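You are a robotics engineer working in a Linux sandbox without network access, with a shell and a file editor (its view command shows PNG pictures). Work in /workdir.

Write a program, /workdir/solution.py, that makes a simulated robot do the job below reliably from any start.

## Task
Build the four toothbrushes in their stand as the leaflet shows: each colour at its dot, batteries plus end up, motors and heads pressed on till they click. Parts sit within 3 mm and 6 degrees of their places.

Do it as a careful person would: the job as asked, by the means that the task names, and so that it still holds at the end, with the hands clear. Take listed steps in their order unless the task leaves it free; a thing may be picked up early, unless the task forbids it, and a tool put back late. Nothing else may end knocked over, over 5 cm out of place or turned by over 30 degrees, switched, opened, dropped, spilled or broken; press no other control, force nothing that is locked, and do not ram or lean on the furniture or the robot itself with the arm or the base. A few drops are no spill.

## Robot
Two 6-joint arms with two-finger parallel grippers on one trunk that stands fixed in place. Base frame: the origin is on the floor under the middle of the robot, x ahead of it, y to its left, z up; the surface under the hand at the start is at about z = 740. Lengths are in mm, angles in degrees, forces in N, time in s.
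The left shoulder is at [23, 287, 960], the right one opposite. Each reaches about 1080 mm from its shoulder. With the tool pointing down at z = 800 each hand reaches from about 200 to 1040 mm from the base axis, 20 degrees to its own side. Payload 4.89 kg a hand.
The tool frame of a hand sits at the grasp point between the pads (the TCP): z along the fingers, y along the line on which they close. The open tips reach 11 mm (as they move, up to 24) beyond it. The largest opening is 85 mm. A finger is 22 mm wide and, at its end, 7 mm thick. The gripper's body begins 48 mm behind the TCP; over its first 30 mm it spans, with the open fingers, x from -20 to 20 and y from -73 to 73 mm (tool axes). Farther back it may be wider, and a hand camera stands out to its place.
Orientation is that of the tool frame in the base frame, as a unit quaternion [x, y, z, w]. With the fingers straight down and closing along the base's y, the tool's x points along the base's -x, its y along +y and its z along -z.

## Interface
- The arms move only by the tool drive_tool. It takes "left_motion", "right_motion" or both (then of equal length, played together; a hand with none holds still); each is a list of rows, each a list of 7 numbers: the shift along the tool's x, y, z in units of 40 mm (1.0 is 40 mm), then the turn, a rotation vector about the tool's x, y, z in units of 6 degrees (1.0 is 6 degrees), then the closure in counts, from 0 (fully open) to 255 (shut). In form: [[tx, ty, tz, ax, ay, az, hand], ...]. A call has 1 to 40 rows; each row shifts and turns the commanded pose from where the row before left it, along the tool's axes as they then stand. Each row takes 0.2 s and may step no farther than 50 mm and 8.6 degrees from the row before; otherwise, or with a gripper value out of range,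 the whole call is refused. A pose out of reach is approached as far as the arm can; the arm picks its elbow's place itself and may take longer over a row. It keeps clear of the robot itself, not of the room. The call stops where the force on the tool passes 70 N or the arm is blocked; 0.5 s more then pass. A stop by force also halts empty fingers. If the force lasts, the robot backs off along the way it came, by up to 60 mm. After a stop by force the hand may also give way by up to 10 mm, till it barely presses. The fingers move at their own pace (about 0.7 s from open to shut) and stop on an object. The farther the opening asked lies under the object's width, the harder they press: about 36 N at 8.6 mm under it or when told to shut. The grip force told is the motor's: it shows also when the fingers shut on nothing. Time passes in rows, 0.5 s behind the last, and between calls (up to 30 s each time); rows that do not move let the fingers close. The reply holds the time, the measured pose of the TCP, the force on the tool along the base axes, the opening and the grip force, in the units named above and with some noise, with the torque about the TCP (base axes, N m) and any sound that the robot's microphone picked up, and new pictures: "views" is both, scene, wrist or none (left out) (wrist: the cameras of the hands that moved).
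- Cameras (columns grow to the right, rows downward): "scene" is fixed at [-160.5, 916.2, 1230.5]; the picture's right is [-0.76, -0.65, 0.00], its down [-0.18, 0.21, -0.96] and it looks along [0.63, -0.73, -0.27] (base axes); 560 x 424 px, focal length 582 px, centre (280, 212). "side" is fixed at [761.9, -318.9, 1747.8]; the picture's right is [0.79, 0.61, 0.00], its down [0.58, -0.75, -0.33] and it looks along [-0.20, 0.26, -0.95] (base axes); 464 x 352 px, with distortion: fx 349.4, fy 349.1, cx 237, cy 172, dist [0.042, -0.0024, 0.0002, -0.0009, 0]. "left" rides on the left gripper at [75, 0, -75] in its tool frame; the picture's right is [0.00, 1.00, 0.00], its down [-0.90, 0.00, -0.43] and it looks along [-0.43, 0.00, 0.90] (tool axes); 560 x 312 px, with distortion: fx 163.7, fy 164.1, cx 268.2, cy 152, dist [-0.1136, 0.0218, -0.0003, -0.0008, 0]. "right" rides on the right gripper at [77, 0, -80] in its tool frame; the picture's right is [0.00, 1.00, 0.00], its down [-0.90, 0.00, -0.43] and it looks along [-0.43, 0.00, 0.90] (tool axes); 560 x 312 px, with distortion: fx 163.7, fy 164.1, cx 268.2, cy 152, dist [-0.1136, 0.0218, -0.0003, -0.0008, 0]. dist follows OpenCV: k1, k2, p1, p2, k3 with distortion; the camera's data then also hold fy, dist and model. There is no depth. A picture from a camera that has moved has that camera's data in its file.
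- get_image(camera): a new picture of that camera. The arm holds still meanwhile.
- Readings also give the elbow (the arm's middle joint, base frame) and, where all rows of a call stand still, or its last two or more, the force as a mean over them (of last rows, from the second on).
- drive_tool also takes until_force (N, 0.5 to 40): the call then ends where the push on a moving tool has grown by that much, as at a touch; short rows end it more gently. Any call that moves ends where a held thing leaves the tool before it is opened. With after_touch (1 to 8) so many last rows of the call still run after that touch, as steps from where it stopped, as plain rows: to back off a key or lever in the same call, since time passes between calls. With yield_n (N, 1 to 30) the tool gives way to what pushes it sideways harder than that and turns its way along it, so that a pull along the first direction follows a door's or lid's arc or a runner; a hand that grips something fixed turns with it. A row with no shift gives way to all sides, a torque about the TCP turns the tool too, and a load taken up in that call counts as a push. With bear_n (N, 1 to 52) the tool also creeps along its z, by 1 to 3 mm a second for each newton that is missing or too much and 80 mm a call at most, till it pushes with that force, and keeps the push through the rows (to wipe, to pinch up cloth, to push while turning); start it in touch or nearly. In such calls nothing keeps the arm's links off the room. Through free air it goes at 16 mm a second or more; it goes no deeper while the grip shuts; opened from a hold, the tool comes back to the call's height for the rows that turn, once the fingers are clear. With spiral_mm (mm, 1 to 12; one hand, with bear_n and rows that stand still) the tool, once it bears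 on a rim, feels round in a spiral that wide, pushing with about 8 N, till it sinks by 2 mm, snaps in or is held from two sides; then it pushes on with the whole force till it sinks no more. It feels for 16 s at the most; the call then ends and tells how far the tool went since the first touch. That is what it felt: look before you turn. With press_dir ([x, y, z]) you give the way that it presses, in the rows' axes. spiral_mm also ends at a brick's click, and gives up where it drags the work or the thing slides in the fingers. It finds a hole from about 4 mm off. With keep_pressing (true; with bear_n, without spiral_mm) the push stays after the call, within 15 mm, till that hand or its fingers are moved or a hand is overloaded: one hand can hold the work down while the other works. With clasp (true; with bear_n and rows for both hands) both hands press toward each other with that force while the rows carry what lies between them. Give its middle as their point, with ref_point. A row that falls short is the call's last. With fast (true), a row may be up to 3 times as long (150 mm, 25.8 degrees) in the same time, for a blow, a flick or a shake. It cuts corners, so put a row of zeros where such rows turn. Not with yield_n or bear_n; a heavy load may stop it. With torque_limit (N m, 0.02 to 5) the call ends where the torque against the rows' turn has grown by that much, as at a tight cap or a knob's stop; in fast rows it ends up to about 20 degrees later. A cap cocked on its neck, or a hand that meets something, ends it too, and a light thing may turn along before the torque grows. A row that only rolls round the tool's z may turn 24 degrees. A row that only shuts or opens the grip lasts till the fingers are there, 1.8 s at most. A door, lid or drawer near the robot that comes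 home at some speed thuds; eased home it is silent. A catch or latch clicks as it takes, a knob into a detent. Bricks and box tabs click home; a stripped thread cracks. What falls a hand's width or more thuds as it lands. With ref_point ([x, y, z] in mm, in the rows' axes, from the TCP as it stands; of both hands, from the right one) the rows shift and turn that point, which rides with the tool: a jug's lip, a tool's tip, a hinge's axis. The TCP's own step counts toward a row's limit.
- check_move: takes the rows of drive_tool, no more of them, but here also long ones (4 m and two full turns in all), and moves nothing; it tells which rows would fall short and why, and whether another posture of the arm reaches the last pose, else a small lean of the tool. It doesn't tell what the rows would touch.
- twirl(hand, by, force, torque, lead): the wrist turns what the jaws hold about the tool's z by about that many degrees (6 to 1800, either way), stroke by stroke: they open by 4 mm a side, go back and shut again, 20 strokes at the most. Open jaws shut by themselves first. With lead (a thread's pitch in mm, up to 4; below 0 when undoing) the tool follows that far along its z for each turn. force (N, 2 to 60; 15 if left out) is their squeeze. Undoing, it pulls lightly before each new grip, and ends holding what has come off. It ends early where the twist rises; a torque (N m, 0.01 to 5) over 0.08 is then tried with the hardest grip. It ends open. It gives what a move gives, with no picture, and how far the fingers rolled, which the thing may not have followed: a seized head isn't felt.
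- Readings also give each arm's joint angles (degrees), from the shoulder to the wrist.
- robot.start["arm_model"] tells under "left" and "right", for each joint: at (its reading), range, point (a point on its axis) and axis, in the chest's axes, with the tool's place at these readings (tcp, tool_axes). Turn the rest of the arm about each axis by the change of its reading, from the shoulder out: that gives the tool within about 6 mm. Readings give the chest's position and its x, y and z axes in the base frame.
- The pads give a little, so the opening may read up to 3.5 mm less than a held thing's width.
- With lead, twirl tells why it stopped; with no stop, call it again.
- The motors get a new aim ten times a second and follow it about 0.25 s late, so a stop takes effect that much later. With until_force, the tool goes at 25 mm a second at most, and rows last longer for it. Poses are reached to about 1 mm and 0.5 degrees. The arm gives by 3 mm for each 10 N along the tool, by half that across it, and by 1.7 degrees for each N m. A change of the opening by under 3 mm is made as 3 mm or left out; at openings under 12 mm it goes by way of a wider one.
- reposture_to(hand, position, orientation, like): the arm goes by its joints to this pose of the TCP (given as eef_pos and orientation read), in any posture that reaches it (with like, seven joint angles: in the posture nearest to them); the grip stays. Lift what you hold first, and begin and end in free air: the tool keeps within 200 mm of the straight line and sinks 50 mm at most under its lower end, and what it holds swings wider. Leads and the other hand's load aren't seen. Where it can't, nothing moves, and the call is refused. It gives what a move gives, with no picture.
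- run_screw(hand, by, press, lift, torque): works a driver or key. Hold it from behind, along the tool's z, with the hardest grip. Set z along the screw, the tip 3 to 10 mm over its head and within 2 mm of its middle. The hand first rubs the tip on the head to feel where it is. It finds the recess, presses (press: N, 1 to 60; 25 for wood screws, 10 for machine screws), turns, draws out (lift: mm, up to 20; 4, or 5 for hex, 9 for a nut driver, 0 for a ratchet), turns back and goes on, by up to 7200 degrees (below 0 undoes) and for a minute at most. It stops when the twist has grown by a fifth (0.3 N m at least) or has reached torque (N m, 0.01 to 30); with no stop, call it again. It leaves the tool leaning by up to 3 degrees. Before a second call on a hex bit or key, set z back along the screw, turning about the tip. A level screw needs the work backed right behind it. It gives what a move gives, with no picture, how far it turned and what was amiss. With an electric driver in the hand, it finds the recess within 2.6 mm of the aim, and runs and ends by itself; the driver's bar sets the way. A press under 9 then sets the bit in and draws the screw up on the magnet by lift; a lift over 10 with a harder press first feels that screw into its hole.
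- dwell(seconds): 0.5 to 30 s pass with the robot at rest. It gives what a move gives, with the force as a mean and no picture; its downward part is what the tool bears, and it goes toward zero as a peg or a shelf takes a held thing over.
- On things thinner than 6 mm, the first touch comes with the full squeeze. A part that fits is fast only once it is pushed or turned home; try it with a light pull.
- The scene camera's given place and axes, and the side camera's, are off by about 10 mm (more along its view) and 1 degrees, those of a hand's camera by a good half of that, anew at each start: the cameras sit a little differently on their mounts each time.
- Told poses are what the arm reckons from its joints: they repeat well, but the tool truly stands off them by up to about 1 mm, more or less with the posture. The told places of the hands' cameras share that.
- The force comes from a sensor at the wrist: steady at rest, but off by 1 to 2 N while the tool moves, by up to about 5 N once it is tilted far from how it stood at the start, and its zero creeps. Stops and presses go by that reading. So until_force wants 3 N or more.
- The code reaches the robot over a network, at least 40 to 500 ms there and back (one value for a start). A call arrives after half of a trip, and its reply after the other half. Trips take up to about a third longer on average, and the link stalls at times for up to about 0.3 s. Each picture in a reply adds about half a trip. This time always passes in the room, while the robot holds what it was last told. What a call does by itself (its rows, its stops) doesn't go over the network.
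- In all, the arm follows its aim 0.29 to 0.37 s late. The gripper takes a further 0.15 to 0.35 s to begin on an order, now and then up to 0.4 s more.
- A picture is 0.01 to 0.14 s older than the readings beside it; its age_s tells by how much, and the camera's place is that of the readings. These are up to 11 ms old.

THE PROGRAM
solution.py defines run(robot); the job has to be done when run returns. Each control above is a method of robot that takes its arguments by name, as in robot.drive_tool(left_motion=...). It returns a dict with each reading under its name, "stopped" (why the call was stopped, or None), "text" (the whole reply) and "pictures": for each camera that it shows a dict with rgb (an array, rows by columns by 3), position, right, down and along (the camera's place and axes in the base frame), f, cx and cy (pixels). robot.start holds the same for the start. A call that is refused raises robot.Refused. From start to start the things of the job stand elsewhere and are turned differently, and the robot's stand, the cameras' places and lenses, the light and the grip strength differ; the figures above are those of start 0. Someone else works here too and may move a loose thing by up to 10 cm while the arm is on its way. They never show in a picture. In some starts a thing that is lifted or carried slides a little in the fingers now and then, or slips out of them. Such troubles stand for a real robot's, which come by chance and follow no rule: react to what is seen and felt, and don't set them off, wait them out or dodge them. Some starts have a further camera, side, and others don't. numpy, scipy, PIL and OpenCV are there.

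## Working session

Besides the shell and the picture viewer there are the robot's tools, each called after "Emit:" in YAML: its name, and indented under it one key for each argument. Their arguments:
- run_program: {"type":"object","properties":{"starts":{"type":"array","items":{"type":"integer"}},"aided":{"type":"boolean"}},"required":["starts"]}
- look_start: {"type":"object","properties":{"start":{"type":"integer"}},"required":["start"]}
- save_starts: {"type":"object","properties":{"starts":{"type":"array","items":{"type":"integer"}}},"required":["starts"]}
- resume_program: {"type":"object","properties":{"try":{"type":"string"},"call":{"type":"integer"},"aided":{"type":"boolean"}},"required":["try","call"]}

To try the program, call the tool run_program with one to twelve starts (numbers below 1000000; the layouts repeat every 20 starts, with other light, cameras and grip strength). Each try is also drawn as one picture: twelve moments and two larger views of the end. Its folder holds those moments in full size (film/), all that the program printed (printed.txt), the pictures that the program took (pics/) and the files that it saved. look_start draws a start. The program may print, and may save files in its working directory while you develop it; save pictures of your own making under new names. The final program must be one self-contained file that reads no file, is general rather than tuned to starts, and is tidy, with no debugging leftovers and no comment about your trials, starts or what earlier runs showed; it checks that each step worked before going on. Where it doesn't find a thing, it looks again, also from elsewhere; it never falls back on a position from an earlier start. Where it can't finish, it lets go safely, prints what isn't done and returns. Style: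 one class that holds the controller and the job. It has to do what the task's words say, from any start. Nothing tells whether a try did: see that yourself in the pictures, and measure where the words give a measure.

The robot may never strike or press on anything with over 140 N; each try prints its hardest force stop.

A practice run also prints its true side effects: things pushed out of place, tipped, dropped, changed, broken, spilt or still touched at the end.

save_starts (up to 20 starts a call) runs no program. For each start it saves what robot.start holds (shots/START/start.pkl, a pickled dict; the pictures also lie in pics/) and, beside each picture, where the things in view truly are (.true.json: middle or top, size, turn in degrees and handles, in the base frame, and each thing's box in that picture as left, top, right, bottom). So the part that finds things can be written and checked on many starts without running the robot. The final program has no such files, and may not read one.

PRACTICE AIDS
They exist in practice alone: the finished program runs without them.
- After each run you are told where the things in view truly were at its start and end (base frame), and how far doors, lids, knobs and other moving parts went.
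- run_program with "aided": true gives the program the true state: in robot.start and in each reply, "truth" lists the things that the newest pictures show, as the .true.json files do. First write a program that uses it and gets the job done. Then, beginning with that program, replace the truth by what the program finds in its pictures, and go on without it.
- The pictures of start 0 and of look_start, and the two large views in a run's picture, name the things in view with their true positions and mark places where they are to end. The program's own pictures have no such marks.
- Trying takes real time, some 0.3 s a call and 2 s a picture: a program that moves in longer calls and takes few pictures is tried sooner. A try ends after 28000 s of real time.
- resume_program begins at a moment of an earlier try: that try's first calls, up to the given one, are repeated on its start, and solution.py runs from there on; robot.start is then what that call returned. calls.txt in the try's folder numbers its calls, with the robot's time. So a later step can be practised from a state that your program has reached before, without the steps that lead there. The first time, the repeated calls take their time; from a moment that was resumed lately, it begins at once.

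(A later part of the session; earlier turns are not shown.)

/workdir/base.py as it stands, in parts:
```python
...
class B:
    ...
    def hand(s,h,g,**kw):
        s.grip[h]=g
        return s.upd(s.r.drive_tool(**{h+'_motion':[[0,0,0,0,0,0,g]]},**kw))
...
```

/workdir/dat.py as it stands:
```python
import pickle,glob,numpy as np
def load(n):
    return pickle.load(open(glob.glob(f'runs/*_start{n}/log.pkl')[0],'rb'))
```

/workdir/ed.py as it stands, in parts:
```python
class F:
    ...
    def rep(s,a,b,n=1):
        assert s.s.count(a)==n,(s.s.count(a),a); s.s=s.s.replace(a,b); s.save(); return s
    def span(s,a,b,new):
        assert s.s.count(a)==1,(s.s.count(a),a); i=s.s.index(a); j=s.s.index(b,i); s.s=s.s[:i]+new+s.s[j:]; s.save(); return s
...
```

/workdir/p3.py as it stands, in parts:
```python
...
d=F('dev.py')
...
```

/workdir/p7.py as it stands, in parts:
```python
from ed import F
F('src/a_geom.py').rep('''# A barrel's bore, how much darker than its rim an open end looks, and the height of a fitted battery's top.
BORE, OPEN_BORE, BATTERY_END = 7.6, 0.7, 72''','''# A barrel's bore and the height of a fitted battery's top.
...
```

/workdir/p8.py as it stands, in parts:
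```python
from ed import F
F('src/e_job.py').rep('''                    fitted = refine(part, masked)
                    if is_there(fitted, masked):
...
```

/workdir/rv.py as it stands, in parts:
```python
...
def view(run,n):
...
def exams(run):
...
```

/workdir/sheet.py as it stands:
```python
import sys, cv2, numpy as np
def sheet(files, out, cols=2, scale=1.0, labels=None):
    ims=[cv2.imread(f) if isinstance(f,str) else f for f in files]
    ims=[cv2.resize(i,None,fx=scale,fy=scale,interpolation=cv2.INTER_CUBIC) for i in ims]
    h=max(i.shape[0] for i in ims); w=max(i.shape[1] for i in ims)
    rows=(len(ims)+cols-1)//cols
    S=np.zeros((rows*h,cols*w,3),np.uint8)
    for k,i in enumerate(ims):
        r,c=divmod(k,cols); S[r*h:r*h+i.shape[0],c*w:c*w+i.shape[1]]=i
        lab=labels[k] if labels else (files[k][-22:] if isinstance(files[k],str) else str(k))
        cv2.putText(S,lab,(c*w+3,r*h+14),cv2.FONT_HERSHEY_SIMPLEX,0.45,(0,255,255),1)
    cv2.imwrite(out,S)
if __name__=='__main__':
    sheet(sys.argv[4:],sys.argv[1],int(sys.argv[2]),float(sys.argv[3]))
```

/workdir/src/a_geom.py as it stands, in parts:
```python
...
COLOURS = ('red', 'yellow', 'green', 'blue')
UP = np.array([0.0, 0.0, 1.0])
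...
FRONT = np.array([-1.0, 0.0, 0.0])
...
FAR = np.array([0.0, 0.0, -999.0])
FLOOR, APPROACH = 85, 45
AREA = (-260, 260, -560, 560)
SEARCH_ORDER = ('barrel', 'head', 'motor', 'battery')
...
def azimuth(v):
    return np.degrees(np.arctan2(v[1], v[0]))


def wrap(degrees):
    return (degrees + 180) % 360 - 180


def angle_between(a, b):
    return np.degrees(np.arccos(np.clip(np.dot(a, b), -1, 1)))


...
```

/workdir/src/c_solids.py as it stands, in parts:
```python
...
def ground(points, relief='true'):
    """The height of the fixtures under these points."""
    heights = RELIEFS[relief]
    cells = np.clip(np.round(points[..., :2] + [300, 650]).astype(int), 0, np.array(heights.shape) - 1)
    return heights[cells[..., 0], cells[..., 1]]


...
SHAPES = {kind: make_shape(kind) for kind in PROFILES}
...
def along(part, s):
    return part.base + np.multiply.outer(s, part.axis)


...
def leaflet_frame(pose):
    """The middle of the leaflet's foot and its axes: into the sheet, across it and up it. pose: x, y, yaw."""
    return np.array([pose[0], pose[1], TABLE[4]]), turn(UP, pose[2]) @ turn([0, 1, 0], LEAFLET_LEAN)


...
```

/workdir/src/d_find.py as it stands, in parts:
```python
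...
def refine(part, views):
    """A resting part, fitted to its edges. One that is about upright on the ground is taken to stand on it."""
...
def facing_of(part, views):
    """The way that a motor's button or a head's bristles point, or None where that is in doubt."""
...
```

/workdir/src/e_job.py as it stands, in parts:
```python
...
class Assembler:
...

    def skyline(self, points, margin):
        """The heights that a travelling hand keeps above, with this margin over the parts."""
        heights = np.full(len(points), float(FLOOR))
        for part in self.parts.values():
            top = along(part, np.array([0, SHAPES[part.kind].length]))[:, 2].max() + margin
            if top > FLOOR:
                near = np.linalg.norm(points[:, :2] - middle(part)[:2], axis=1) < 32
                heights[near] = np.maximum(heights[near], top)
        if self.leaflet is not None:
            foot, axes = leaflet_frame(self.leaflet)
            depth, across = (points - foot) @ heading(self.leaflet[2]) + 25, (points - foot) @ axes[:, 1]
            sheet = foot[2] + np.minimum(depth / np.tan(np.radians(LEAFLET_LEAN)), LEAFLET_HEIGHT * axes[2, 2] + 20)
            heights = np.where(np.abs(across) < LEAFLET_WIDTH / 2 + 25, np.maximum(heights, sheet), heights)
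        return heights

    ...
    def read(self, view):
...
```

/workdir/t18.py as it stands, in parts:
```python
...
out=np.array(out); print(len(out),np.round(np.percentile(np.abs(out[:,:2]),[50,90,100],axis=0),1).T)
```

```bash
cd /workdir && for s in 501 502 509; do echo == $s; grep -B4 "SETBACK the .* has slipped" runs/018_start$s/log.txt | grep -v "locate\|steer\|^--\|examined" | cut -c1-160; done | head -70
```

```text
== 501
[91 t187 r213]   last look d(-0.9,-0.1,-0.2) met0.81 like0.81 
[92 t191 r215]   guarded False F(-0.2,0.4,0.1) w39.5 tcp(139.7,219.0,14.6)
[93 t192 r217]   grip 0 F(-0.3,0.2,0.1) w23.6 tcp(139.7,218.8,14.5)
[95 t193 r220]   !! None stopped in row 3 (left hand): the held thing left the tool; the commanded pose is now the measured one
[95 t195 r220]  SETBACK the barrel has slipped
[175 t364 r399]   last look d(-0.1,-0.5,-0.1) met0.86 like0.98 
[176 t367 r402]   guarded False F(-5.1,-1.0,2.4) w39.5 tcp(-122.9,-5.0,27.6)
[177 t369 r404]   grip 0 F(-5.2,-1.4,2.4) w23.9 tcp(-122.9,-5.0,27.5)
[180 t371 r411]   !! None stopped in row 8 (left hand): the held thing left the tool; the commanded pose is now the measured one
[180 t373 r411]  SETBACK the barrel has slipped
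[229 t482 r526]   last look d(0.2,0.0,-0.1) met0.87 like0.39 
[230 t485 r529]   guarded False F(0.3,0.2,-0.7) w39.5 tcp(-119.9,-19.5,70.4)
[231 t487 r531]   grip 0 F(0.2,0.1,-0.2) w22.8 tcp(-119.9,-19.5,70.4)
[234 t489 r537]   !! thud stopped in row 6 (left hand): the held thing left the tool; the commanded pose is now the measured one
[234 t491 r537]  SETBACK the barrel has slipped
[771 t1574 r1693]   last look d(-0.8,0.1,0.0) met0.76 like0.94 
[772 t1577 r1695]   guarded False F(-4.8,-0.6,2.3) w28.9 tcp(-119.7,8.5,27.1)
[773 t1579 r1697]   grip 0 F(-4.9,-1.0,2.5) w13.3 tcp(-119.7,8.4,27.1)
[776 t1581 r1706]   !! thud stopped in row 26 (left hand): the held thing left the tool; the commanded pose is now the measured one
[776 t1587 r1706]  SETBACK the head has slipped
== 502
[86 t171 r238]   last look d(0.4,0.7,-0.2) met0.84 like0.98 
[87 t175 r241]   guarded False F(-2.4,0.5,-4.3) w39.6 tcp(-103.9,-4.2,28.3)
[88 t176 r242]   grip 0 F(-2.5,0.3,-4.2) w24.1 tcp(-103.8,-4.4,28.0)
[89 t176 r244]   !! None stopped in row 2 (right hand): the held thing left the tool; the commanded pose is now the measured one
[89 t177 r244]  SETBACK the barrel has slipped
[342 t675 r779]   last look d(-2.2,1.1,0.1) met0.84 like1.19 
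[343 t678 r781]   guarded False F(-0.9,0.0,-2.9) w40.0 tcp(73.1,-233.2,31.3)
[344 t679 r783]   grip 0 F(-0.7,0.4,-3.0) w23.8 tcp(73.1,-233.2,31.3)
[345 t679 r785]   !! None stopped in row 2 (right hand): the held thing left the tool; the commanded pose is now the measured one
[345 t681 r785]  SETBACK the motor has slipped
[434 t874 r994]   last look d(-0.1,0.1,0.2) met0.81 like1.09 
[435 t878 r996]   guarded False F(-1.1,-0.5,0.2) w40.3 tcp(-119.4,0.5,34.2)
[436 t879 r998]   grip 0 F(-1.1,-0.3,0.0) w23.8 tcp(-118.6,-0.4,34.1)
[439 t881 r1004]   !! thud stopped in row 7 (left hand): the held thing left the tool; the commanded pose is now the measured one
[439 t883 r1004]  SETBACK the motor has slipped
[574 t1180 r1324]   last look d(0.3,0.2,-0.0) met0.83 like1.91 
[575 t1184 r1327]   guarded False F(1.6,0.5,1.8) w31.7 tcp(-56.9,-203.3,31.1)
[576 t1185 r1328]   grip 0 F(1.7,-0.3,1.5) w23.8 tcp(-56.7,-203.4,31.3)
[579 t1187 r1341]   !! thud stopped in row 31 (right hand): the held thing left the tool; the commanded pose is now the measured one
[579 t1194 r1341]  SETBACK the motor has slipped
[593 t1221 r1364]   last look d(-0.2,0.8,-0.0) met0.84 like1.90 
[594 t1224 r1366]   guarded False F(-3.0,0.2,-3.3) w39.6 tcp(-132.8,54.8,27.9)
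[595 t1226 r1368]   grip 0 F(-2.6,0.6,-3.1) w24.1 tcp(-132.7,54.8,27.8)
[597 t1227 r1371]   !! thud stopped in row 2 (right hand): the held thing left the tool; the commanded pose is now the measured one
[597 t1228 r1371]  SETBACK the motor has slipped
[636 t1324 r1467]   guarded False F(1.0,0.7,-0.2) w40.0 tcp(-119.9,-18.1,34.5)
[637 t1326 r1469]   grip 0 F(1.1,0.8,-0.3) w24.1 tcp(-119.9,-18.1,34.5)
[638 t1327 r1471]   off aim F(0.5,-0.1,-1.2) w24.1 foot(-119.78,-18.60,24.50) t0.2
[639 t1327 r1473]   !! None stopped in row 2 (right hand): the held thing left the tool; the commanded pose is now the measured one
[639 t1328 r1473]  SETBACK the motor has slipped
== 509
[456 t980 r1072]   last look d(0.1,-0.9,-0.0) met0.81 like1.41 
[457 t983 r1074]   guarded False F(0.8,-0.8,0.2) w39.9 tcp(-122.5,0.6,35.5)
[458 t985 r1076]   grip 0 F(0.8,-0.5,0.6) w24.1 tcp(-122.4,0.6,35.6)
[461 t987 r1083]   !! thud stopped in row 8 (right hand): the held thing left the tool; the commanded pose is now the measured one
[461 t990 r1083]  SETBACK the motor has slipped
```

```bash
cd /workdir && awk '/advance motor\/red/{n++} n>=3' runs/018_start505/log.txt | grep -v "locate\|steer\|guarded\|bear" | cut -c1-200 | head -34; grep -h "LOSE.*unload" -A3 runs/018_*/log.txt | grep "LOSE\|pick_out" | cut -c1-140
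```

```text
[489 t987 r1107] == advance motor/red
[493 t994 r1113]  examined motor/red left [491, 493] mot:r m(-103.4,45.8,12.1) t89.2 a66 
[493 t994 r1114]  plan left m-1.3 slant65 roll-0 down24 open40 gap4.7 {'upright': True, 'spot': '(-140,20,0)', 'yaw': 120.0, 'cost': 0.1}
[496 t1002 r1119]   last look d(0.2,0.8,0.1) met0.83 like1.24 
[498 t1007 r1124]   grip 0 F(-1.5,0.7,0.3) w23.6 tcp(-109.2,32.3,30.7)
[501 t1010 r1133]   !! None stopped in row 13 (left hand): the held thing left the tool; the commanded pose is now the measured one
[501 t1013 r1133]  SETBACK the motor has slipped
[501 t1013 r1133]   unload False F(-2.0,-0.3,-0.3) w0.0 foot(-110.86,14.65,105.90) t86.9
[502 t1013 r1134]   !! thud, thud None
[502 t1014 r1134]   grip 0 F(-2.0,-0.2,-0.5) w0.0 foot(-110.76,14.35,105.90) t86.9
[502 t1014 r1134]  LOSE motor/red (-141.3,34.3,107.9) unload
[502 t1014 r1134] == advance motor/red
[508 t1029 r1146]  pick_out [('motor/red', 'None')]
[508 t1029 r1146]  search_all motor/red
[535 t1077 r1183]   off aim F(-0.4,-0.7,0.5) w85.1 tcp(121.7,-58.9,146.4)
[542 t1088 r1191]   off aim F(-0.5,0.4,0.2) w85.1 tcp(-83.4,-397.4,145.9)
[544 t1089 r1195]  pick_out [('motor/red', 'None'), ('head/red', 'hea:r m(-108.4,-314.7,37.7) t0.0'), ('head/yellow', 'hea:y m(-108.4,-164.4,37.7) t0.0'), ('head/green', 'hea:g m(-108.6,-264.8,37.7) t
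[544 t1089 r1195]  SETBACK the red motor is not to be found
[544 t1089 r1195] == advance motor/red
[544 t1089 r1195]  search_all motor/red
[576 t1147 r1243]  pick_out [('motor/red', 'None'), ('head/red', 'hea:r m(-108.4,-314.6,37.7) t0.0'), ('head/yellow', 'hea:y m(-108.3,-164.3,37.7) t0.0'), ('head/green', 'hea:g m(-108.5,-264.9,37.7) t
[576 t1147 r1243]  SETBACK the red motor is not to be found
[576 t1147 r1243] == advance motor/red
[576 t1147 r1243]  search_all motor/red
[599 t1193 r1279]   off aim F(-0.7,-0.3,0.0) w85.1 tcp(108.7,-416.8,146.0)
[609 t1207 r1293]  pick_out [('motor/red', 'None'), ('head/red', 'hea:r m(-108.3,-314.5,37.7) t0.0'), ('head/yellow', 'hea:y m(-108.2,-164.7,37.7) t0.0'), ('head/green', 'hea:g m(-108.3,-264.7,37.7) t
[609 t1207 r1293]  SETBACK the red motor is not to be found
[609 t1207 r1293] == advance motor/red
[609 t1207 r1293]  search_all motor/red
[618 t1226 r1308]   off aim F(-1.0,-0.6,0.0) w85.1 tcp(127.4,-28.3,146.0)
[628 t1242 r1321]   off aim F(0.3,0.1,0.2) w85.1 tcp(-271.9,-628.6,310.2)
[645 t1269 r1345]  pick_out [('motor/red', 'None'), ('head/red', 'hea:r m(-108.3,-314.6,37.7) t0.0'), ('head/yellow', 'hea:y m(-108.1,-164.3,37.7) t0.0'), ('head/green', 'hea:g m(-108.3,-264.8,37.7) t
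[645 t1269 r1345]  SETBACK the red motor is not to be found
[645 t1269 r1345] == advance head/yellow
[96 t196 r221]  LOSE barrel/yellow (147.9,218.2,117.6) unload
[102 t213 r239]  pick_out [('barrel/yellow', 'bar:y m(140.6,213.3,0.4) t89.2 a-6')]
[181 t374 r413]  LOSE barrel/yellow (-119.5,-2.1,108.5) unload
[187 t391 r431]  pick_out [('barrel/yellow', 'bar:y m(-71.0,-0.9,11.9) t89.8 a-84')]
[235 t492 r537]  LOSE barrel/yellow (-40.9,12.6,122.7) unload
[241 t500 r546]  pick_out [('barrel/yellow', 'bar:y m(-74.9,-2.2,37.5) t180.0 a-36')]
[777 t1588 r1708]  LOSE head/green (-119.7,-1.6,125.1) unload
[783 t1602 r1719]  pick_out [('head/green', 'hea:g m(-111.3,-29.7,8.9) t85.8 a-87')]
[90 t178 r245]  LOSE barrel/green (-92.7,-14.4,37.7) unload
[98 t195 r263]  pick_out [('barrel/green', 'bar:g m(-95.5,-10.9,12.6) t91.5 a140')]
[346 t682 r786]  LOSE motor/red (62.2,-230.9,40.3) unload
[354 t700 r804]  pick_out [('motor/red', 'mot:r m(60.1,-230.7,15.4) t82.0 a165')]
[440 t884 r1005]  LOSE motor/red (-87.3,24.5,174.7) unload
[447 t902 r1022]  pick_out [('motor/red', 'mot:r m(-80.1,-36.3,13.1) t87.0 a-54')]
[580 t1195 r1341]  LOSE motor/green (-113.0,-10.4,97.6) unload
[586 t1206 r1351]  pick_out [('motor/green', 'mot:g m(-133.5,58.9,12.0) t89.3 a105')]
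[598 t1229 r1372]  LOSE motor/green (-134.1,58.4,98.5) unload
[607 t1254 r1398]  pick_out [('motor/green', 'mot:g m(-115.9,-25.8,12.4) t88.2 a-78')]
[640 t1329 r1473]  LOSE motor/green (-120.0,-19.1,122.1) unload
[646 t1351 r1491]  pick_out [('motor/green', 'mot:g m(-130.9,-62.3,11.8) t89.9 a-103')]
[430 t856 r968]  LOSE motor/red (-119.3,-0.9,121.1) unload
[436 t871 r980]  pick_out [('motor/red', 'mot:r m(-103.4,45.9,11.9) t89.8 a66')]
[502 t1014 r1134]  LOSE motor/red (-141.3,34.3,107.9) unload
[508 t1029 r1146]  pick_out [('motor/red', 'None')]
[462 t991 r1084]  LOSE motor/blue (-83.1,-28.8,170.9) unload
[469 t1007 r1098]  pick_out [('motor/blue', 'mot:b m(-93.4,-74.0,12.9) t87.1 a-92')]
```

```bash
cd /workdir && cat > t21.py <<'EOF'
import re,glob,numpy as np
rows=[]
for f in sorted(glob.glob('runs/01[5-8]*/log.txt')):
    L=open(f).read().split('\n')
    for i,l in enumerate(L):
        m=re.search(r'LOSE (\w+/\w+) \(([-\d.,]+)\) unload',l)
        if not m: continue
        p=np.array(eval(m[2])); nat=not any('FAULT' in x for x in L[i-6:i])
        t=re.search(r't([\d.]+)$',L[i-1])
        q=None
        for x in L[i+1:i+60]:
            n=re.search(r"\('"+m[1]+r"', '\S+ m\(([-\d.,]+)\) t([\d.]+)",x)
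            if n: q=np.array(eval(n[1])); break
        rows.append((m[1][:3],nat,p[2],float(t[1]) if t else -1,None if q is None else np.linalg.norm(q[:2]-p[:2])))
for lo,hi in ((0,50),(50,80),(80,135),(135,300)):
    for name,sel in (('upright',lambda r:r[3]<15),('other',lambda r:r[3]>=15)):
        print(lo,hi,name,' '.join(f"{r[0][:2]}{'*' if r[1] else ''}{'X' if r[4] is None else round(r[4])}" for r in sorted(rows,key=lambda r:r[4] or 999) if lo<=r[2]<hi and sel(r)))
EOF
python3 t21.py; for s in 500 501 502 503 504 509; do echo $s $(grep "examined motor.* m(.*,11[0-9]\.[0-9]) \|turn_to_front" runs/018_start$s/log.txt | sed -E 's/.*examined motor\/(.)[a-z]* (.)[a-z]* \[([0-9, ]*)\].* f([-0-9.]*).*/\1\2[\3]\4/; s/.*turn_to_front.*/TURN/'); done
```

```text
0 50 upright ba0 ba*1 ba1
0 50 other mo1 mo*2 mo2 mo4 ba*4 mo8 mo9 mo10
50 80 upright ba0 ba1 he1 he*X
50 80 other 
80 135 upright ba0 he0 ba0 ba0 mo0 ba1 mo1 mo1 ba2 mo15 he*29 ba*37 ba43 mo*45 ba45 ba47 mo*49 ba50 ba*57 ba62 mo103 ba103 ba118 he*193 baX he*X baX he*X
80 135 other ba1 ba4 ba*9 ba*19 mo26 ba26 mo45 ba*49 mo*72 mo78 mo*86 moX mo*X
135 300 upright he0 he0 he1 he1 he1 he1 he1 mo15 mo15 he45 he45 mo*46 he49 he51 mo*61 he62 he63 mo67 ba167 heX baX
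135 300 other 
500 rl[413, 415]176.3 TURN rl[425, 427]178.8 gr[477, 480]178.6 yl[533, 535]176.7 br[583, 585]178.7
501 yl[433, 435]178.6 rl[500, 502]177.0 gl[569, 571]179.0 br[623, 625]-177.9
502 yr[400, 402]179.3 br[497, 499]-179.0 rl[562, 564]177.8
503 br[343, 346]179.2 yl[392, 394]-179.3 gr[441, 443]176.9 rl[505, 507]-177.6
504 yl[312, 314]-178.4 br[378, 380]177.1 rl[430, 432]-180.0 gr[496, 498]-179.9
509 gr[296, 298]-177.8 yr[371, 373]178.7 rl[420, 422]-179.8 br[529, 531]177.3
```

```bash
cd /workdir && cat > t22.py <<'EOF'
from rv import *
TR={'500':(-90,-94,-92,-92),'501':(-92,-91,-95,-88),'502':(-93,-90,-89,-89),'503':(-86,-90,-94,-90),'504':(-90,-88,-90,-93),'506':(-90,-89,-89,-88),'507':(-90,-93,-90,-88),'508':(-91,-89,-88,-89),'509':(-91,-92,-86,-89),'510':(-90,-90,-90,-90),'511':(-88,-88,-90,-90)}
for s in sys.argv[1:]:
    run='018_start'+s; E=exams(run); out=[]
    for c,tr in zip(COLOURS,TR[s]):
        em=[e for e in E if e.key==('motor',c) and e.part.base[2]>70][-1]
        eh=[e for e in E if e.key==('head',c) and e.part.base[2]>120][-1]
        r=[]
        for e in (em,eh):
            vs=[view(run,n) for n in e.ns]; p=refine(em.part,vs); p.axis=UP
            f=facing_of(p,vs)
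            r.append('%s(%s)'%('--' if f is None else '%.1f'%wrap(azimuth(f)-180),','.join('%d'%wrap(azimuth(v.p-p.base)-180) for v in vs)))
        out.append(f'{c[0]} {r[0]} {r[1]} true {tr+90}')
    print(s,' | '.join(out))
EOF
python3 t22.py 500 501 503 504 509 507; awk '/advance head\/green/{n++} n>=3' runs/018_start501/log.txt | grep -v "locate" | cut -c1-120 | grep -A16 "steer" | head -24
```

```text
500 r -1.1(0,75) -0.5(0,134) true 0 | y -3.4(0,74) --(90,164) true -4 | g -1.4(0,75) --(-90,179) true -2 | b -1.1(0,-75) --(44,105) true -2
501 r -3.0(-2,73) -2.8(0,74) true -2 | y -1.5(-2,73) --(88,-165) true -1 | g -1.1(-1,73) --(178,73) true -5 | b 1.9(-3,72) --(43,118) true 2
503 r 2.5(0,74) --(0,73) true 4 | y 0.5(0,-75) -0.2(0,103) true 0 | g -3.1(3,-72) -3.3(2,92) true -4 | b -0.7(3,-71) --(-86,-176) true 0
504 r 0.0(0,-74) 0.4(-47,27) true 0 | y 1.5(0,75) --(-47,-122) true 2 | g 0.2(-2,72) --(-62,-136) true 0 | b -3.1(-1,73) -2.9(-32,-106) true -3
509 r -0.1(0,-74) -2.8(-2,-137) true -1 | y -1.5(-2,71) --(-3,-92) true -2 | g 2.4(-2,72) --(86,162) true 4 | b -2.5(-2,72) --(-32,-122) true 1
507 r -0.2(2,-72) --(-45,28) true 0 | y -1.6(3,-72) --(-61,13) true -3 | g -0.6(-1,74) --(-90,178) true 0 | b -0.1(-1,73) --(-90,179) true 2
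[816 t1676 r1788]   steer (-0.41,0.24,0.50)
[817 t1677 r1790]   steer (0.39,-0.16,0.70)
[818 t1678 r1792]   steer (-0.04,0.04,0.80)
[819 t1679 r1794]   steer (0.09,0.04,0.60)
[820 t1682 r1798]   guarded False F(-0.8,-0.2,1.4) w12.5 foot(0.35,-29.47,142.30) t0.2
[820 t1682 r1798]   entered F(-0.8,-0.2,1.4) w12.5 foot(0.35,-29.47,142.30) t0.2
[821 t1684 r1801]   bear 10  F(-0.3,-0.6,5.5) w12.5 foot(-0.01,-29.07,136.91) t0.4
[822 t1685 r1805]   bear 17  F(-0.5,-0.3,14.6) w12.5 foot(0.55,-29.61,132.61) t0.6
[823 t1685 r1808]   !! snap None
[823 t1687 r1808]   bear 24  F(-0.6,0.0,20.8) w12.5 foot(1.35,-30.01,127.51) t0.6
[824 t1689 r1812]   bear 3  F(0.6,-0.5,2.5) w12.5 foot(0.09,-29.41,127.91) t0.4
[825 t1690 r1814]   grip 20 F(-0.3,-0.2,0.5) w20.9 tcp(-1.1,-29.3,192.6)
[827 t1694 r1817]   off aim F(-1.5,-0.1,-0.8) w85.1 tcp(-0.4,-29.0,238.8)
[831 t1704 r1825]  examined head/green left [829, 831] hea:g m(0.1,-29.7,165.5) t0.0 
[833 t1713 r1831] end barrel/blue bar:b m(-0.4,-90.5,45.5) t0.0
[833 t1713 r1831] end barrel/green bar:g m(-0.1,-29.8,45.5) t0.0
[833 t1713 r1831] end barrel/red bar:r m(0.4,90.0,45.5) t0.0
[833 t1713 r1831] end barrel/yellow bar:y m(0.5,30.4,45.5) t0.0
[833 t1713 r1831] end motor/yellow mot:y m(0.5,30.3,111.2) t0.0 f178.6
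[833 t1713 r1831] end motor/red mot:r m(1.0,89.4,110.3) t0.0 f177.0
```

```bash
cd /workdir && cat src/c_solids.py
```

```text
# ---------------------------------------------------------------- solids

def ramp(value, low, high):
    return np.clip((value - low) / (high - low), 0, 1)


def within(box, points, border=0.0):
    x, y = points[..., 0], points[..., 1]
    return (x > box[0] - border) & (x < box[1] + border) & (y > box[2] - border) & (y < box[3] + border)


def square(centre, half):
    return centre[0] - half, centre[0] + half, centre[1] - half, centre[1] + half


def make_reliefs():
    """Height maps of the fixtures: within the doubt about their edges, and widened for close work and for travel."""
    grid = plane_grid(np.arange(-300, 400), np.arange(-650, 650), 0)
    solid = np.full(grid.shape[:2], TABLE[4], np.float32)
    for box in FIXTURES:
        solid[within(box, grid)] = box[4]
    true = solid.copy()
    for x, y, floor, radius in WELLS:
        true[np.hypot(grid[..., 0] - x, grid[..., 1] - y) < radius] = floor
    return {'true': true, 'shrunk': cv2.erode(true, np.ones((3, 3))), 'grown': cv2.dilate(true, np.ones((5, 5))),
            'close': cv2.dilate(solid, np.ones((5, 5))), 'wide': cv2.dilate(solid, np.ones((25, 25)))}


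def ground(points, relief='true'):
    """The height of the fixtures under these points."""
    heights = RELIEFS[relief]
    cells = np.clip(np.round(points[..., :2] + [300, 650]).astype(int), 0, np.array(heights.shape) - 1)
    return heights[cells[..., 0], cells[..., 1]]


def make_shape(kind):
    """Short rings that make up a part's surface."""
    profile, rings = PROFILES[kind], []
    for (s0, r0, surface), (s1, r1, _) in zip(profile, profile[1:]):
        length = np.hypot(s1 - s0, r1 - r0)
        count = int(np.ceil(length / 5))
        for t in (np.arange(count) + 0.5) / count:
            rings.append((s0 + t * (s1 - s0), r0 + t * (r1 - r0), (r0 - r1) / length, (s1 - s0) / length,
                          length / count, surface))
    s, r, endwise, outward, width, surface = map(np.array, zip(*rings))
    corners = np.array([point[:2] for point in profile], float)
    return Record(s=s, r=r, endwise=endwise, outward=outward, width=width, surface=surface, corners=corners,
                  length=corners[-1, 0], middle=np.average(s[surface == 'paint'], weights=r[surface == 'paint']))


RELIEFS = make_reliefs()
SHAPES = {kind: make_shape(kind) for kind in PROFILES}


def make_part(kind, colour, base, axis, facing=None, sure=False):
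    """facing: the way that a button or bristles point, where known; sure: a barrel's open end is beyond doubt."""
    return Record(kind=kind, colour=colour, base=np.array(base, float), axis=unit(np.array(axis, float)),
                  facing=facing, sure=sure)


def moved(part, place, axes):
    """A part that is given in a frame with this place and these axes, as seen from outside that frame."""
    facing = None if part.facing is None else axes @ part.facing
    return make_part(part.kind, part.colour, place + axes @ part.base, axes @ part.axis, facing, part.sure)


def relative(part, place, axes):
    return moved(part, -axes.T @ place, axes.T)


def along(part, s):
    return part.base + np.multiply.outer(s, part.axis)


def middle(part):
    return along(part, SHAPES[part.kind].length / 2)


def tilt(part):
    return angle_between(part.axis, UP)


def mounted(part):
    """Whether a part sits on top of a barrel or a motor."""
    return min(part.base[2], middle(part)[2]) > 65 and tilt(part) < 10


def radius_at(kind, s):
    corners = SHAPES[kind].corners
    return np.interp(s, corners[:, 0] + 1e-6 * np.arange(len(corners)), corners[:, 1], left=0, right=0)


def spokes(axis, degrees):
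    """Directions square to an axis."""
    first = unit(np.cross(axis, UP if abs(axis[2]) < 0.7 else [0.0, 1.0, 0.0]))
    return heading(degrees)[..., :2] @ [first, np.cross(axis, first)]


def skin(part):
    """Points all over a part."""
    shape = SHAPES[part.kind]
    s, r = np.r_[shape.s, shape.corners[:, 0]], np.r_[shape.r, shape.corners[:, 1]]
    points = (along(part, s)[:, None] + r[:, None, None] * spokes(part.axis, np.arange(0, 360, 30))).reshape(-1, 3)
    if part.kind == 'head':
        ways = spokes(part.axis, np.arange(0, 360, 30)) if part.facing is None else part.facing[None]
        tips = along(part, np.array([64, 74]))[:, None] + MARKS['head'][1] * ways
        points = np.vstack([points, tips.reshape(-1, 3)])
    return points


def depth_inside(part, points):
    s = (points - part.base) @ part.axis
    off = np.linalg.norm(points - along(part, s), axis=-1)
    return np.minimum(radius_at(part.kind, s) - off, np.minimum(s, SHAPES[part.kind].length - s))


def in_sight(eye, points, parts):
    """The share of points that neither the fixtures nor these parts hide from an eye."""
    lines = points[:, None] + unit(eye - points)[:, None] * np.arange(12, 120, 6)[:, None]
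    hidden = lines[..., 2] < ground(lines)
    for part in parts:
        hidden |= depth_inside(part, lines) > -5
    return 1 - hidden.any(1).mean()


def height_over_ground(kind, bases, axes):
    """The gaps under parts in these poses. At an edge, the level that fits better counts."""
    shape = SHAPES[kind]
    s, r = np.r_[shape.s, shape.corners[:, 0]][:, None], np.r_[shape.r, shape.corners[:, 1]][:, None]
    lowest = bases[:, None] + s * axes[:, None] + r * unit(axes * axes[:, 2:] - UP)[:, None]
    gaps = [(lowest[..., 2] - ground(lowest, relief)).min(1) for relief in ('shrunk', 'grown')]
    return np.where(np.abs(gaps[0]) < np.abs(gaps[1]) + 1, *gaps)


def leaflet_frame(pose):
    """The middle of the leaflet's foot and its axes: into the sheet, across it and up it. pose: x, y, yaw."""
    return np.array([pose[0], pose[1], TABLE[4]]), turn(UP, pose[2]) @ turn([0, 1, 0], LEAFLET_LEAN)


def leaflet_gap(pose, points):
    foot, axes = leaflet_frame(pose)
    q = (points - foot) @ axes
    top = TABLE[4] + LEAFLET_HEIGHT * axes[2, 2]
    return np.maximum(np.maximum(-q[..., 0] - 3, np.abs(q[..., 1]) - LEAFLET_WIDTH / 2), points[..., 2] - top)


def finger_reach(opening):
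    """How far the fingertips lie beyond the TCP."""
    return np.sqrt(57.15 ** 2 - (opening / 2 - 4.9) ** 2) - 32


def box_gap(points, low, high):
    outside = np.abs(points - (np.array(low) + high) / 2) - (np.array(high) - low) / 2
    return np.linalg.norm(np.maximum(outside, 0), axis=-1) + np.minimum(outside.max(-1), 0)


def gripper_gap(points, opening):
    """How far points, given in the tool frame, are from the gripper and its camera."""
    x, y, back = np.abs(points[..., 0]), np.abs(points[..., 1]), -points[..., 2]
    tip, half = -finger_reach(opening), opening / 2
    outer = np.interp(back, [tip + 3, tip + 6, tip + 44, 66, 100, 110],
                      [half + 7.5, half + 13, half + 32, max(half + 32, 67), 69, 41])
    thick = np.interp(back, [tip + 35, tip + 40, 72, 80], [11, 20, 20, 40])
    parts = np.stack([x - thick, np.maximum(y - outer, np.minimum(half - y, 48 - back)), tip - back, back - 200], -1)
    body = np.linalg.norm(np.maximum(parts, 0), axis=-1) + np.minimum(parts.max(-1), 0)
    return np.minimum(body, np.minimum(box_gap(points, (52, -18, -128), (104, 18, -66)),
                                       box_gap(points, (-52, -20, -130), (60, 20, -80))))


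@lru_cache(64)
def gripper_points(opening, step):
    """Points on the gripper's surface, in the tool frame."""
    lattice = np.stack(np.meshgrid(np.arange(-54, 108, step), np.arange(-76, 77, step),
                                   np.arange(finger_reach(opening), -180, -step)), -1).reshape(-1, 3)
    gap = gripper_gap(lattice, opening)
    shell = lattice[(gap > 0) & (gap <= step)]
    slope = np.stack([gripper_gap(shell + e, opening) - gripper_gap(shell - e, opening) for e in np.eye(3) / 2], -1)
    shell -= unit(slope) * (gripper_gap(shell, opening) / np.maximum(np.linalg.norm(slope, axis=1), 1))[:, None]
    corners = np.stack(np.meshgrid([-11, -4, 4, 11], np.outer([-1, 1], opening / 2 + np.array([0, 7.5])).ravel(),
                                   finger_reach(opening)), -1).reshape(-1, 3)
    return np.vstack([corners, shell[np.abs(gripper_gap(shell, opening)) < 1]])


def make_arm(model, chest):
    """The lengths of an arm, which has a turret, two links in one plane and a wrist that is set off from it."""
    points, side = np.array(model['point']) + chest, np.array(model['axis'][1])
    tcp, fingers = np.array(model['tcp']) + chest, np.array(model['tool_axes'][2])
    hand = (tcp - points[5]) @ fingers
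    wrist = tcp - hand * fingers

    def in_plane(a, b):
        return np.linalg.norm(np.cross(a - b, side))

    return Record(base=points[0], upper=in_plane(points[1], points[3]), fore=in_plane(points[3], points[4]),
                  link=in_plane(points[4], wrist), hand=hand, offset=(wrist - points[0]) @ side,
                  spin=model['range'][6][1] - 8)


def posture(arm, place, fingers):
    """An arm with its elbow up: the tool's y at zero spin and balls round its links; None out of reach."""
    wrist = place - arm.hand * fingers
    radius = max(np.linalg.norm((wrist - arm.base)[:2]), 200)
    ahead = heading(azimuth(wrist - arm.base) - np.degrees(np.arcsin(arm.offset / radius)))
    side = np.array([-ahead[1], ahead[0], 0])
    link = unit(np.cross(fingers, side))
    knee = wrist - arm.link * link
    end = knee - arm.offset * side
    span = np.linalg.norm(end - arm.base)
    cramped = span < 220 or min(wrist[0], knee[0]) < arm.base[0] + 140
    if cramped or span > arm.upper + arm.fore - 8 or abs(fingers @ side) > 0.85:
        return None
    line = (end - arm.base) / span
    forward = (arm.upper ** 2 - arm.fore ** 2 + span ** 2) / (2 * span)
    elbow = arm.base + forward * line + np.sqrt(arm.upper ** 2 - forward ** 2) * np.cross(line, side)
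    balls = np.vstack([np.linspace(wrist + 45 * fingers, wrist - 15 * fingers, 3), (wrist + knee) / 2,
                       np.linspace(knee + 0.15 * arm.offset * side, end - 0.15 * arm.offset * side, 6),
                       np.linspace(end, elbow, 8)[1:5]])
    return Record(across=np.cross(link, fingers), balls=balls, radius=46, stretch=span / (arm.upper + arm.fore))


def spin_of(stance, axes):
    """The angle of the wrist's last joint."""
    return np.degrees(np.arctan2(np.cross(stance.across, axes[:, 1]) @ axes[:, 2], stance.across @ axes[:, 1]))


def way_out(axes):
    """Upwards in the plane of the fingers."""
    return unit(UP - axes[2, 1] * axes[:, 1])


def top_grasps(part):
    """Ways to take a part from its top end, as merit and pose. The pads keep off a button and bristles."""
    front = spokes(part.axis, 0.0) if part.facing is None else part.facing
    angles = {'motor': (-40, -30, -15, 0, 15, 30, 40), 'head': (0,)}.get(part.kind, range(-90, 90, 15))
    for angle, flip in product(angles, (0, 180)):
        across = turn(part.axis, angle + flip) @ np.cross(front, part.axis)
        yield 0.0, along(part, KINDS[part.kind].top), tool_axes(-part.axis, unit(across))


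def side_grasps(part, slants):
    """Ways to take a part by its sides, the fingers at these angles to its axis, as merit and pose."""
    kind = KINDS[part.kind]
    if abs(part.axis[2]) > 0.85:
        sides = [(0, side) for side in spokes(part.axis, np.arange(0, 360, 30))]
    else:
        sides = [(roll, turn(part.axis, roll) @ unit(UP - part.axis[2] * part.axis)) for roll in (0, -14, 14, -28, 28)]
    for (rank, slant), (roll, side), flip in product(enumerate(slants), sides, (1, -1)):
        fingers = -np.cos(np.radians(slant)) * part.axis - np.sin(np.radians(slant)) * side
        axes = tool_axes(fingers, flip * np.cross(part.axis, side))
        corner = finger_reach(kind.width) * fingers - 11 * np.sign(np.round(axes[:, 0] @ side, 3)) * axes[:, 0]
        for (order, s), bite in product(enumerate(kind.sides), (0.72, 0.5, 0.3)):
            if fingers[2] < -0.55:
                merit = 5 * (bite - 0.72) - 0.3 * rank - 0.15 * order - abs(roll) / 25
                yield merit, along(part, s) - bite * kind.width / 2 * side - corner, axes


def in_grip(part, place, axes):
    """A part in the tool frame, once the pads have centred it."""
    load = relative(part, place, axes)
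    flat = np.array([1.0, 0.0, 1.0])
    load = moved(load, np.zeros(3), swing(load.axis, unit(load.axis * flat)))
    load.base = load.base * flat
    if part.kind == 'head' and part.facing is not None and load.axis[2] < -0.95:
        load.facing = np.sign(load.facing[0]) * np.cross(load.axis, [0.0, 1.0, 0.0])
    return load


def upright_pose(load, foot, yaw):
    """A pose of the tool in which its load stands on a point."""
    axes = swing(attitude(yaw) @ load.axis, UP) @ attitude(yaw)
    return foot - axes @ load.base, axes


def lying_pose(load, spot, yaw):
    """A pose of the tool in which its load lies on a point."""
    axis = attitude(yaw) @ load.axis
    axes = swing(axis, unit(axis - axis[2] * UP)) @ attitude(yaw)
    return spot + KINDS[load.kind].width / 2 * UP - axes @ middle(load), axes
```

```bash
cd /workdir && cat t_plan.py | cut -c1-220
```

```text
# offline: planner + routes on a kinematic stub
import time,glob,sys,pickle
exec(''.join(open(f).read() for f in sorted(glob.glob('src/[a-e]_*.py'))))
from dat import *
cals=pickle.load(open('cals.pkl','rb'))
class Stub:
    class Refused(Exception): pass
    def __init__(s,start): s.start=start; s.r=dict(start); s.rows=0; s.P={h:(np.array(start[h+'_eef_pos']),Rotation.from_quat(start[h+'_orientation']).as_matrix()) for h in HANDS}
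    def drive_tool(s,**k):
        h='left' if 'left_motion' in k else 'right'; p,R=s.P[h]; assert len(k[h+'_motion'])<=40
        for r in k[h+'_motion']:
            assert np.linalg.norm(r[:3])*40<=50 and np.linalg.norm(r[3:6])*6<=8.6,r
            p=p+R@np.array(r[:3])*40; R=R@turn(r[3:6],6); s.rows+=1
        s.rows+=3; s.P[h]=(p,R); s.r[h+'_eef_pos']=p; s.r[h+'_orientation']=Rotation.from_matrix(R).as_quat(); s.r['stopped']=None
        return s.r
class Dry(Assembler):
    def holds(s,h,k): return True
    def shoot(s,h):
        p,R=s.pose(h); s.pics+=1; return Record(p=p+R@CAMERA)
    def read(s,v): return v
    def get_bearings(s):
        for h in s.hands: s.set_calibration(h,cals[s.n][h.name]); s.sweep(h,0)
        s.leaflet,parts=pickle.load(open(f'v/parts{s.n}.pkl','rb')); s.holes=dict(zip(COLOURS,HOLES)); k=0
        for p in parts:
            if p.bad: continue
            if p.kind=='barrel' and tilt(p)>45 and p.axis[0]<0: p=turned_over(p)
            if p.kind=='battery': s.parts['battery',COLOURS[k]]=p; k+=1
            else: s.parts[p.kind,p.colour]=p
        for key in product(KINDS,COLOURS):
            if key not in s.parts: s.parts[key]=make_part(key[0],key[1],(124,322,-12) if key[0]=='barrel' else (10,398,-12),UP)
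    def examine(s,key,hand):
        p=s.parts[key]; V=[]
        g=height_over_ground(p.kind,p.base[None],p.axis[None])[0]
        if g<-5 and key not in s.done: p.base[2]-=g
        for _ in range(2): V.append(s.look(hand,along(p,np.linspace(5,45,5)),V,key))
        if tilt(p)<5:
            p.axis=UP.copy()
            if p.facing is None and p.kind in('motor','head'): p.facing=FRONT if p.kind=='head' else heading(s.rng.uniform(0,360))
        s.lk.append((round(np.linalg.norm(V[0].p-middle(p))),round(np.linalg.norm(V[1].p-middle(p)))))
        return V
    def plan(s,key,fit):
        t=time.time(); P=super().plan(key,fit); p=s.parts[key]; t=time.time()-t
        if sys._getframe(1).f_code.co_name=='ease': return P
        if P.goal is None: s.out+=f' [{key[0][:3]}{key[1][0]} NONE {t:.0f}s]'; return P
        g=s.clearance(P.hand,P.place,P.axes,(P.opening,KINDS[p.kind].width),s.obstacles(key))
        what='fit' if not hasattr(P.goal,'spot') else 'up' if P.goal.upright else 'lay'
        if P.merit<-2.5 or t>3: s.out+=f' [{key[0][:3]}{key[1][0]} {what} {P.hand.name[0]} m{P.merit:.1f} sl{angle_between(P.axes[:,2],-p.axis):.0f} r{np.degrees(np.arcsin(P.axes[2,1])):.0f} g{g:.1f}'+(f' {t:.0f}s]' if t
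        return P
    def check_load(s,h): s.pics+=1; return False
    def enter(s,h,seat,yaw): s.slide(h,*upright_pose(h.load,seat,yaw)); s.clicked=True; return True
behind=lambda v,p:v
has_moved=lambda p,v:False
for n in map(int,sys.argv[1:]):
    t=time.time(); R=Stub(load(n)['start']); A=Dry(R); A.n=n; A.out=''; A.pics=0; A.lk=[]
    A.run(); print(n,A.out,f'| sim {R.rows*.2:.0f}s pics {A.pics} cpu {time.time()-t:.0f}s lookdist {np.percentile(A.lk,[50,90,100])}',flush=True)
```

```bash
cd /workdir && grep -ho "'spot': '([-0-9]*,[-0-9]*" runs/018_*/log.txt | sed "s/.*(//" | cut -d, -f1 | sort -n | uniq -c | tr '\n' ' '; echo; mkdir -p bak && cp -r src bak/src_018 && cat > p9.py <<'EOF'
from ed import F
F('src/a_geom.py').rep('''FLOOR, APPROACH = 85, 45
''','''# An empty hand travels over FLOOR. A loaded one keeps only CARRY over what is under it, so that nothing falls far.
FLOOR, CARRY, APPROACH = 85, 35, 45
''')
f=F('src/e_job.py')
f.span('''    def skyline(self, points, margin):''','''        if self.leaflet is not None:
            foot, axes = leaflet_frame(self.leaflet)''','''    def skyline(self, points, loaded):
        """The heights that a travelling hand keeps above."""
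        heights = ground(points, 'wide') + CARRY if loaded else np.full(len(points), float(FLOOR))
        for part in self.parts.values():
            spine = along(part, np.linspace(0, SHAPES[part.kind].length, 3))
            top = spine[:, 2].max() + (CARRY if loaded else 10)
            if top > heights.min():
                near = cdist(points[:, :2], spine[:, :2]).min(1) < 32
                heights[near] = np.maximum(heights[near], top)
''')
EOF
cat ed.py
```

```text
      2 -160      12 -140      67 -120       5 -100       7 -80 
class F:
    def __init__(s,p): s.p='/workdir/'+p; s.s=open(s.p).read()
    def rep(s,a,b,n=1):
        assert s.s.count(a)==n,(s.s.count(a),a); s.s=s.s.replace(a,b); s.save(); return s
    def span(s,a,b,new):
        assert s.s.count(a)==1,(s.s.count(a),a); i=s.s.index(a); j=s.s.index(b,i); s.s=s.s[:i]+new+s.s[j:]; s.save(); return s
    def save(s): open(s.p,'w').write(s.s)
```

```bash
cd /workdir && cat >> p9.py <<'EOF'
f.rep('''self.skyline(points, 25 if load else 10)''','''self.skyline(points, bool(load))''')
f.rep('''        poses = []
        for (start, first)''','''        poses, stride = [], 30 if hand.load else 80
        for (start, first)''')
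f.rep('''int(np.linalg.norm(end - start) / 80 + degrees / 7.5) + 3''','''int(np.linalg.norm(end - start) / stride + degrees / 7.5) + 3''')
f.rep('''np.array([-130, np.clip(p[1], -250, 250), 150])''','''np.array([-110, np.clip(p[1], -250, 250), 80])''')
f.rep('''"""Flat spots that both arms reach, the roomy and near ones first."""''','''"""Flat spots that both arms reach: first the roomy and near ones that keep off the board's front edge."""''')
f.rep('''np.arange(-160, 90, 20), np.arange(-300, 301, 20), 0)''','''np.arange(-150, 90, 20), np.arange(-300, 301, 20), 0)''')
f.rep('''grid - [-130, 0, 0], axis=1) / 100''','''grid - [-100, 0, 0], axis=1) / 100''')
f.rep('''        cost += np.maximum(90 - room, 0) / 20 + self.whim * self.rng.normal(size=len(grid))
''','''        cost += np.maximum(90 - room, 0) / 20 + np.maximum(-110 - grid[:, 0], 0) / 30
        cost += self.whim * self.rng.normal(size=len(grid))
''')
f.rep('angle_between(facing, FRONT) < 3.5','angle_between(facing, FRONT) < 2.2')
EOF
python3 p9.py; python3 - <<'EOF'
import re,glob
out=[]
for f in sorted(glob.glob('/workdir/runs/01[4-8]*/log.txt')):
    L=open(f).read().split('\n')
    for i,l in enumerate(L[:-1]):
        m=re.search(r'guarded True .* foot\(([-\d.,]+)\) t0',l)
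        if m and 'grip' in L[i+1]:
            p=eval(m[1])
            if p[0]<-50 and p[2]>2.5: out.append(round(p[2]))
        m=re.search(r'slide_of ([-\d.]+)',l)
        if m and float(m[1])>4: out.append('h%d'%float(m[1]))
print(out)
EOF
```

```text
[37, 7, 11, 12, 10, 16, 11, 12, 16, 11, 14, 13, 8, 24, 17, 10, 10, 'h19', 21, 'h26', 'h7', 'h24', 3, 'h20', 'h18', 'h15', 'h17', 14, 5, 'h21', 'h11', 'h15', 'h16', 'h10', 'h19', 17, 'h14', 4]
```

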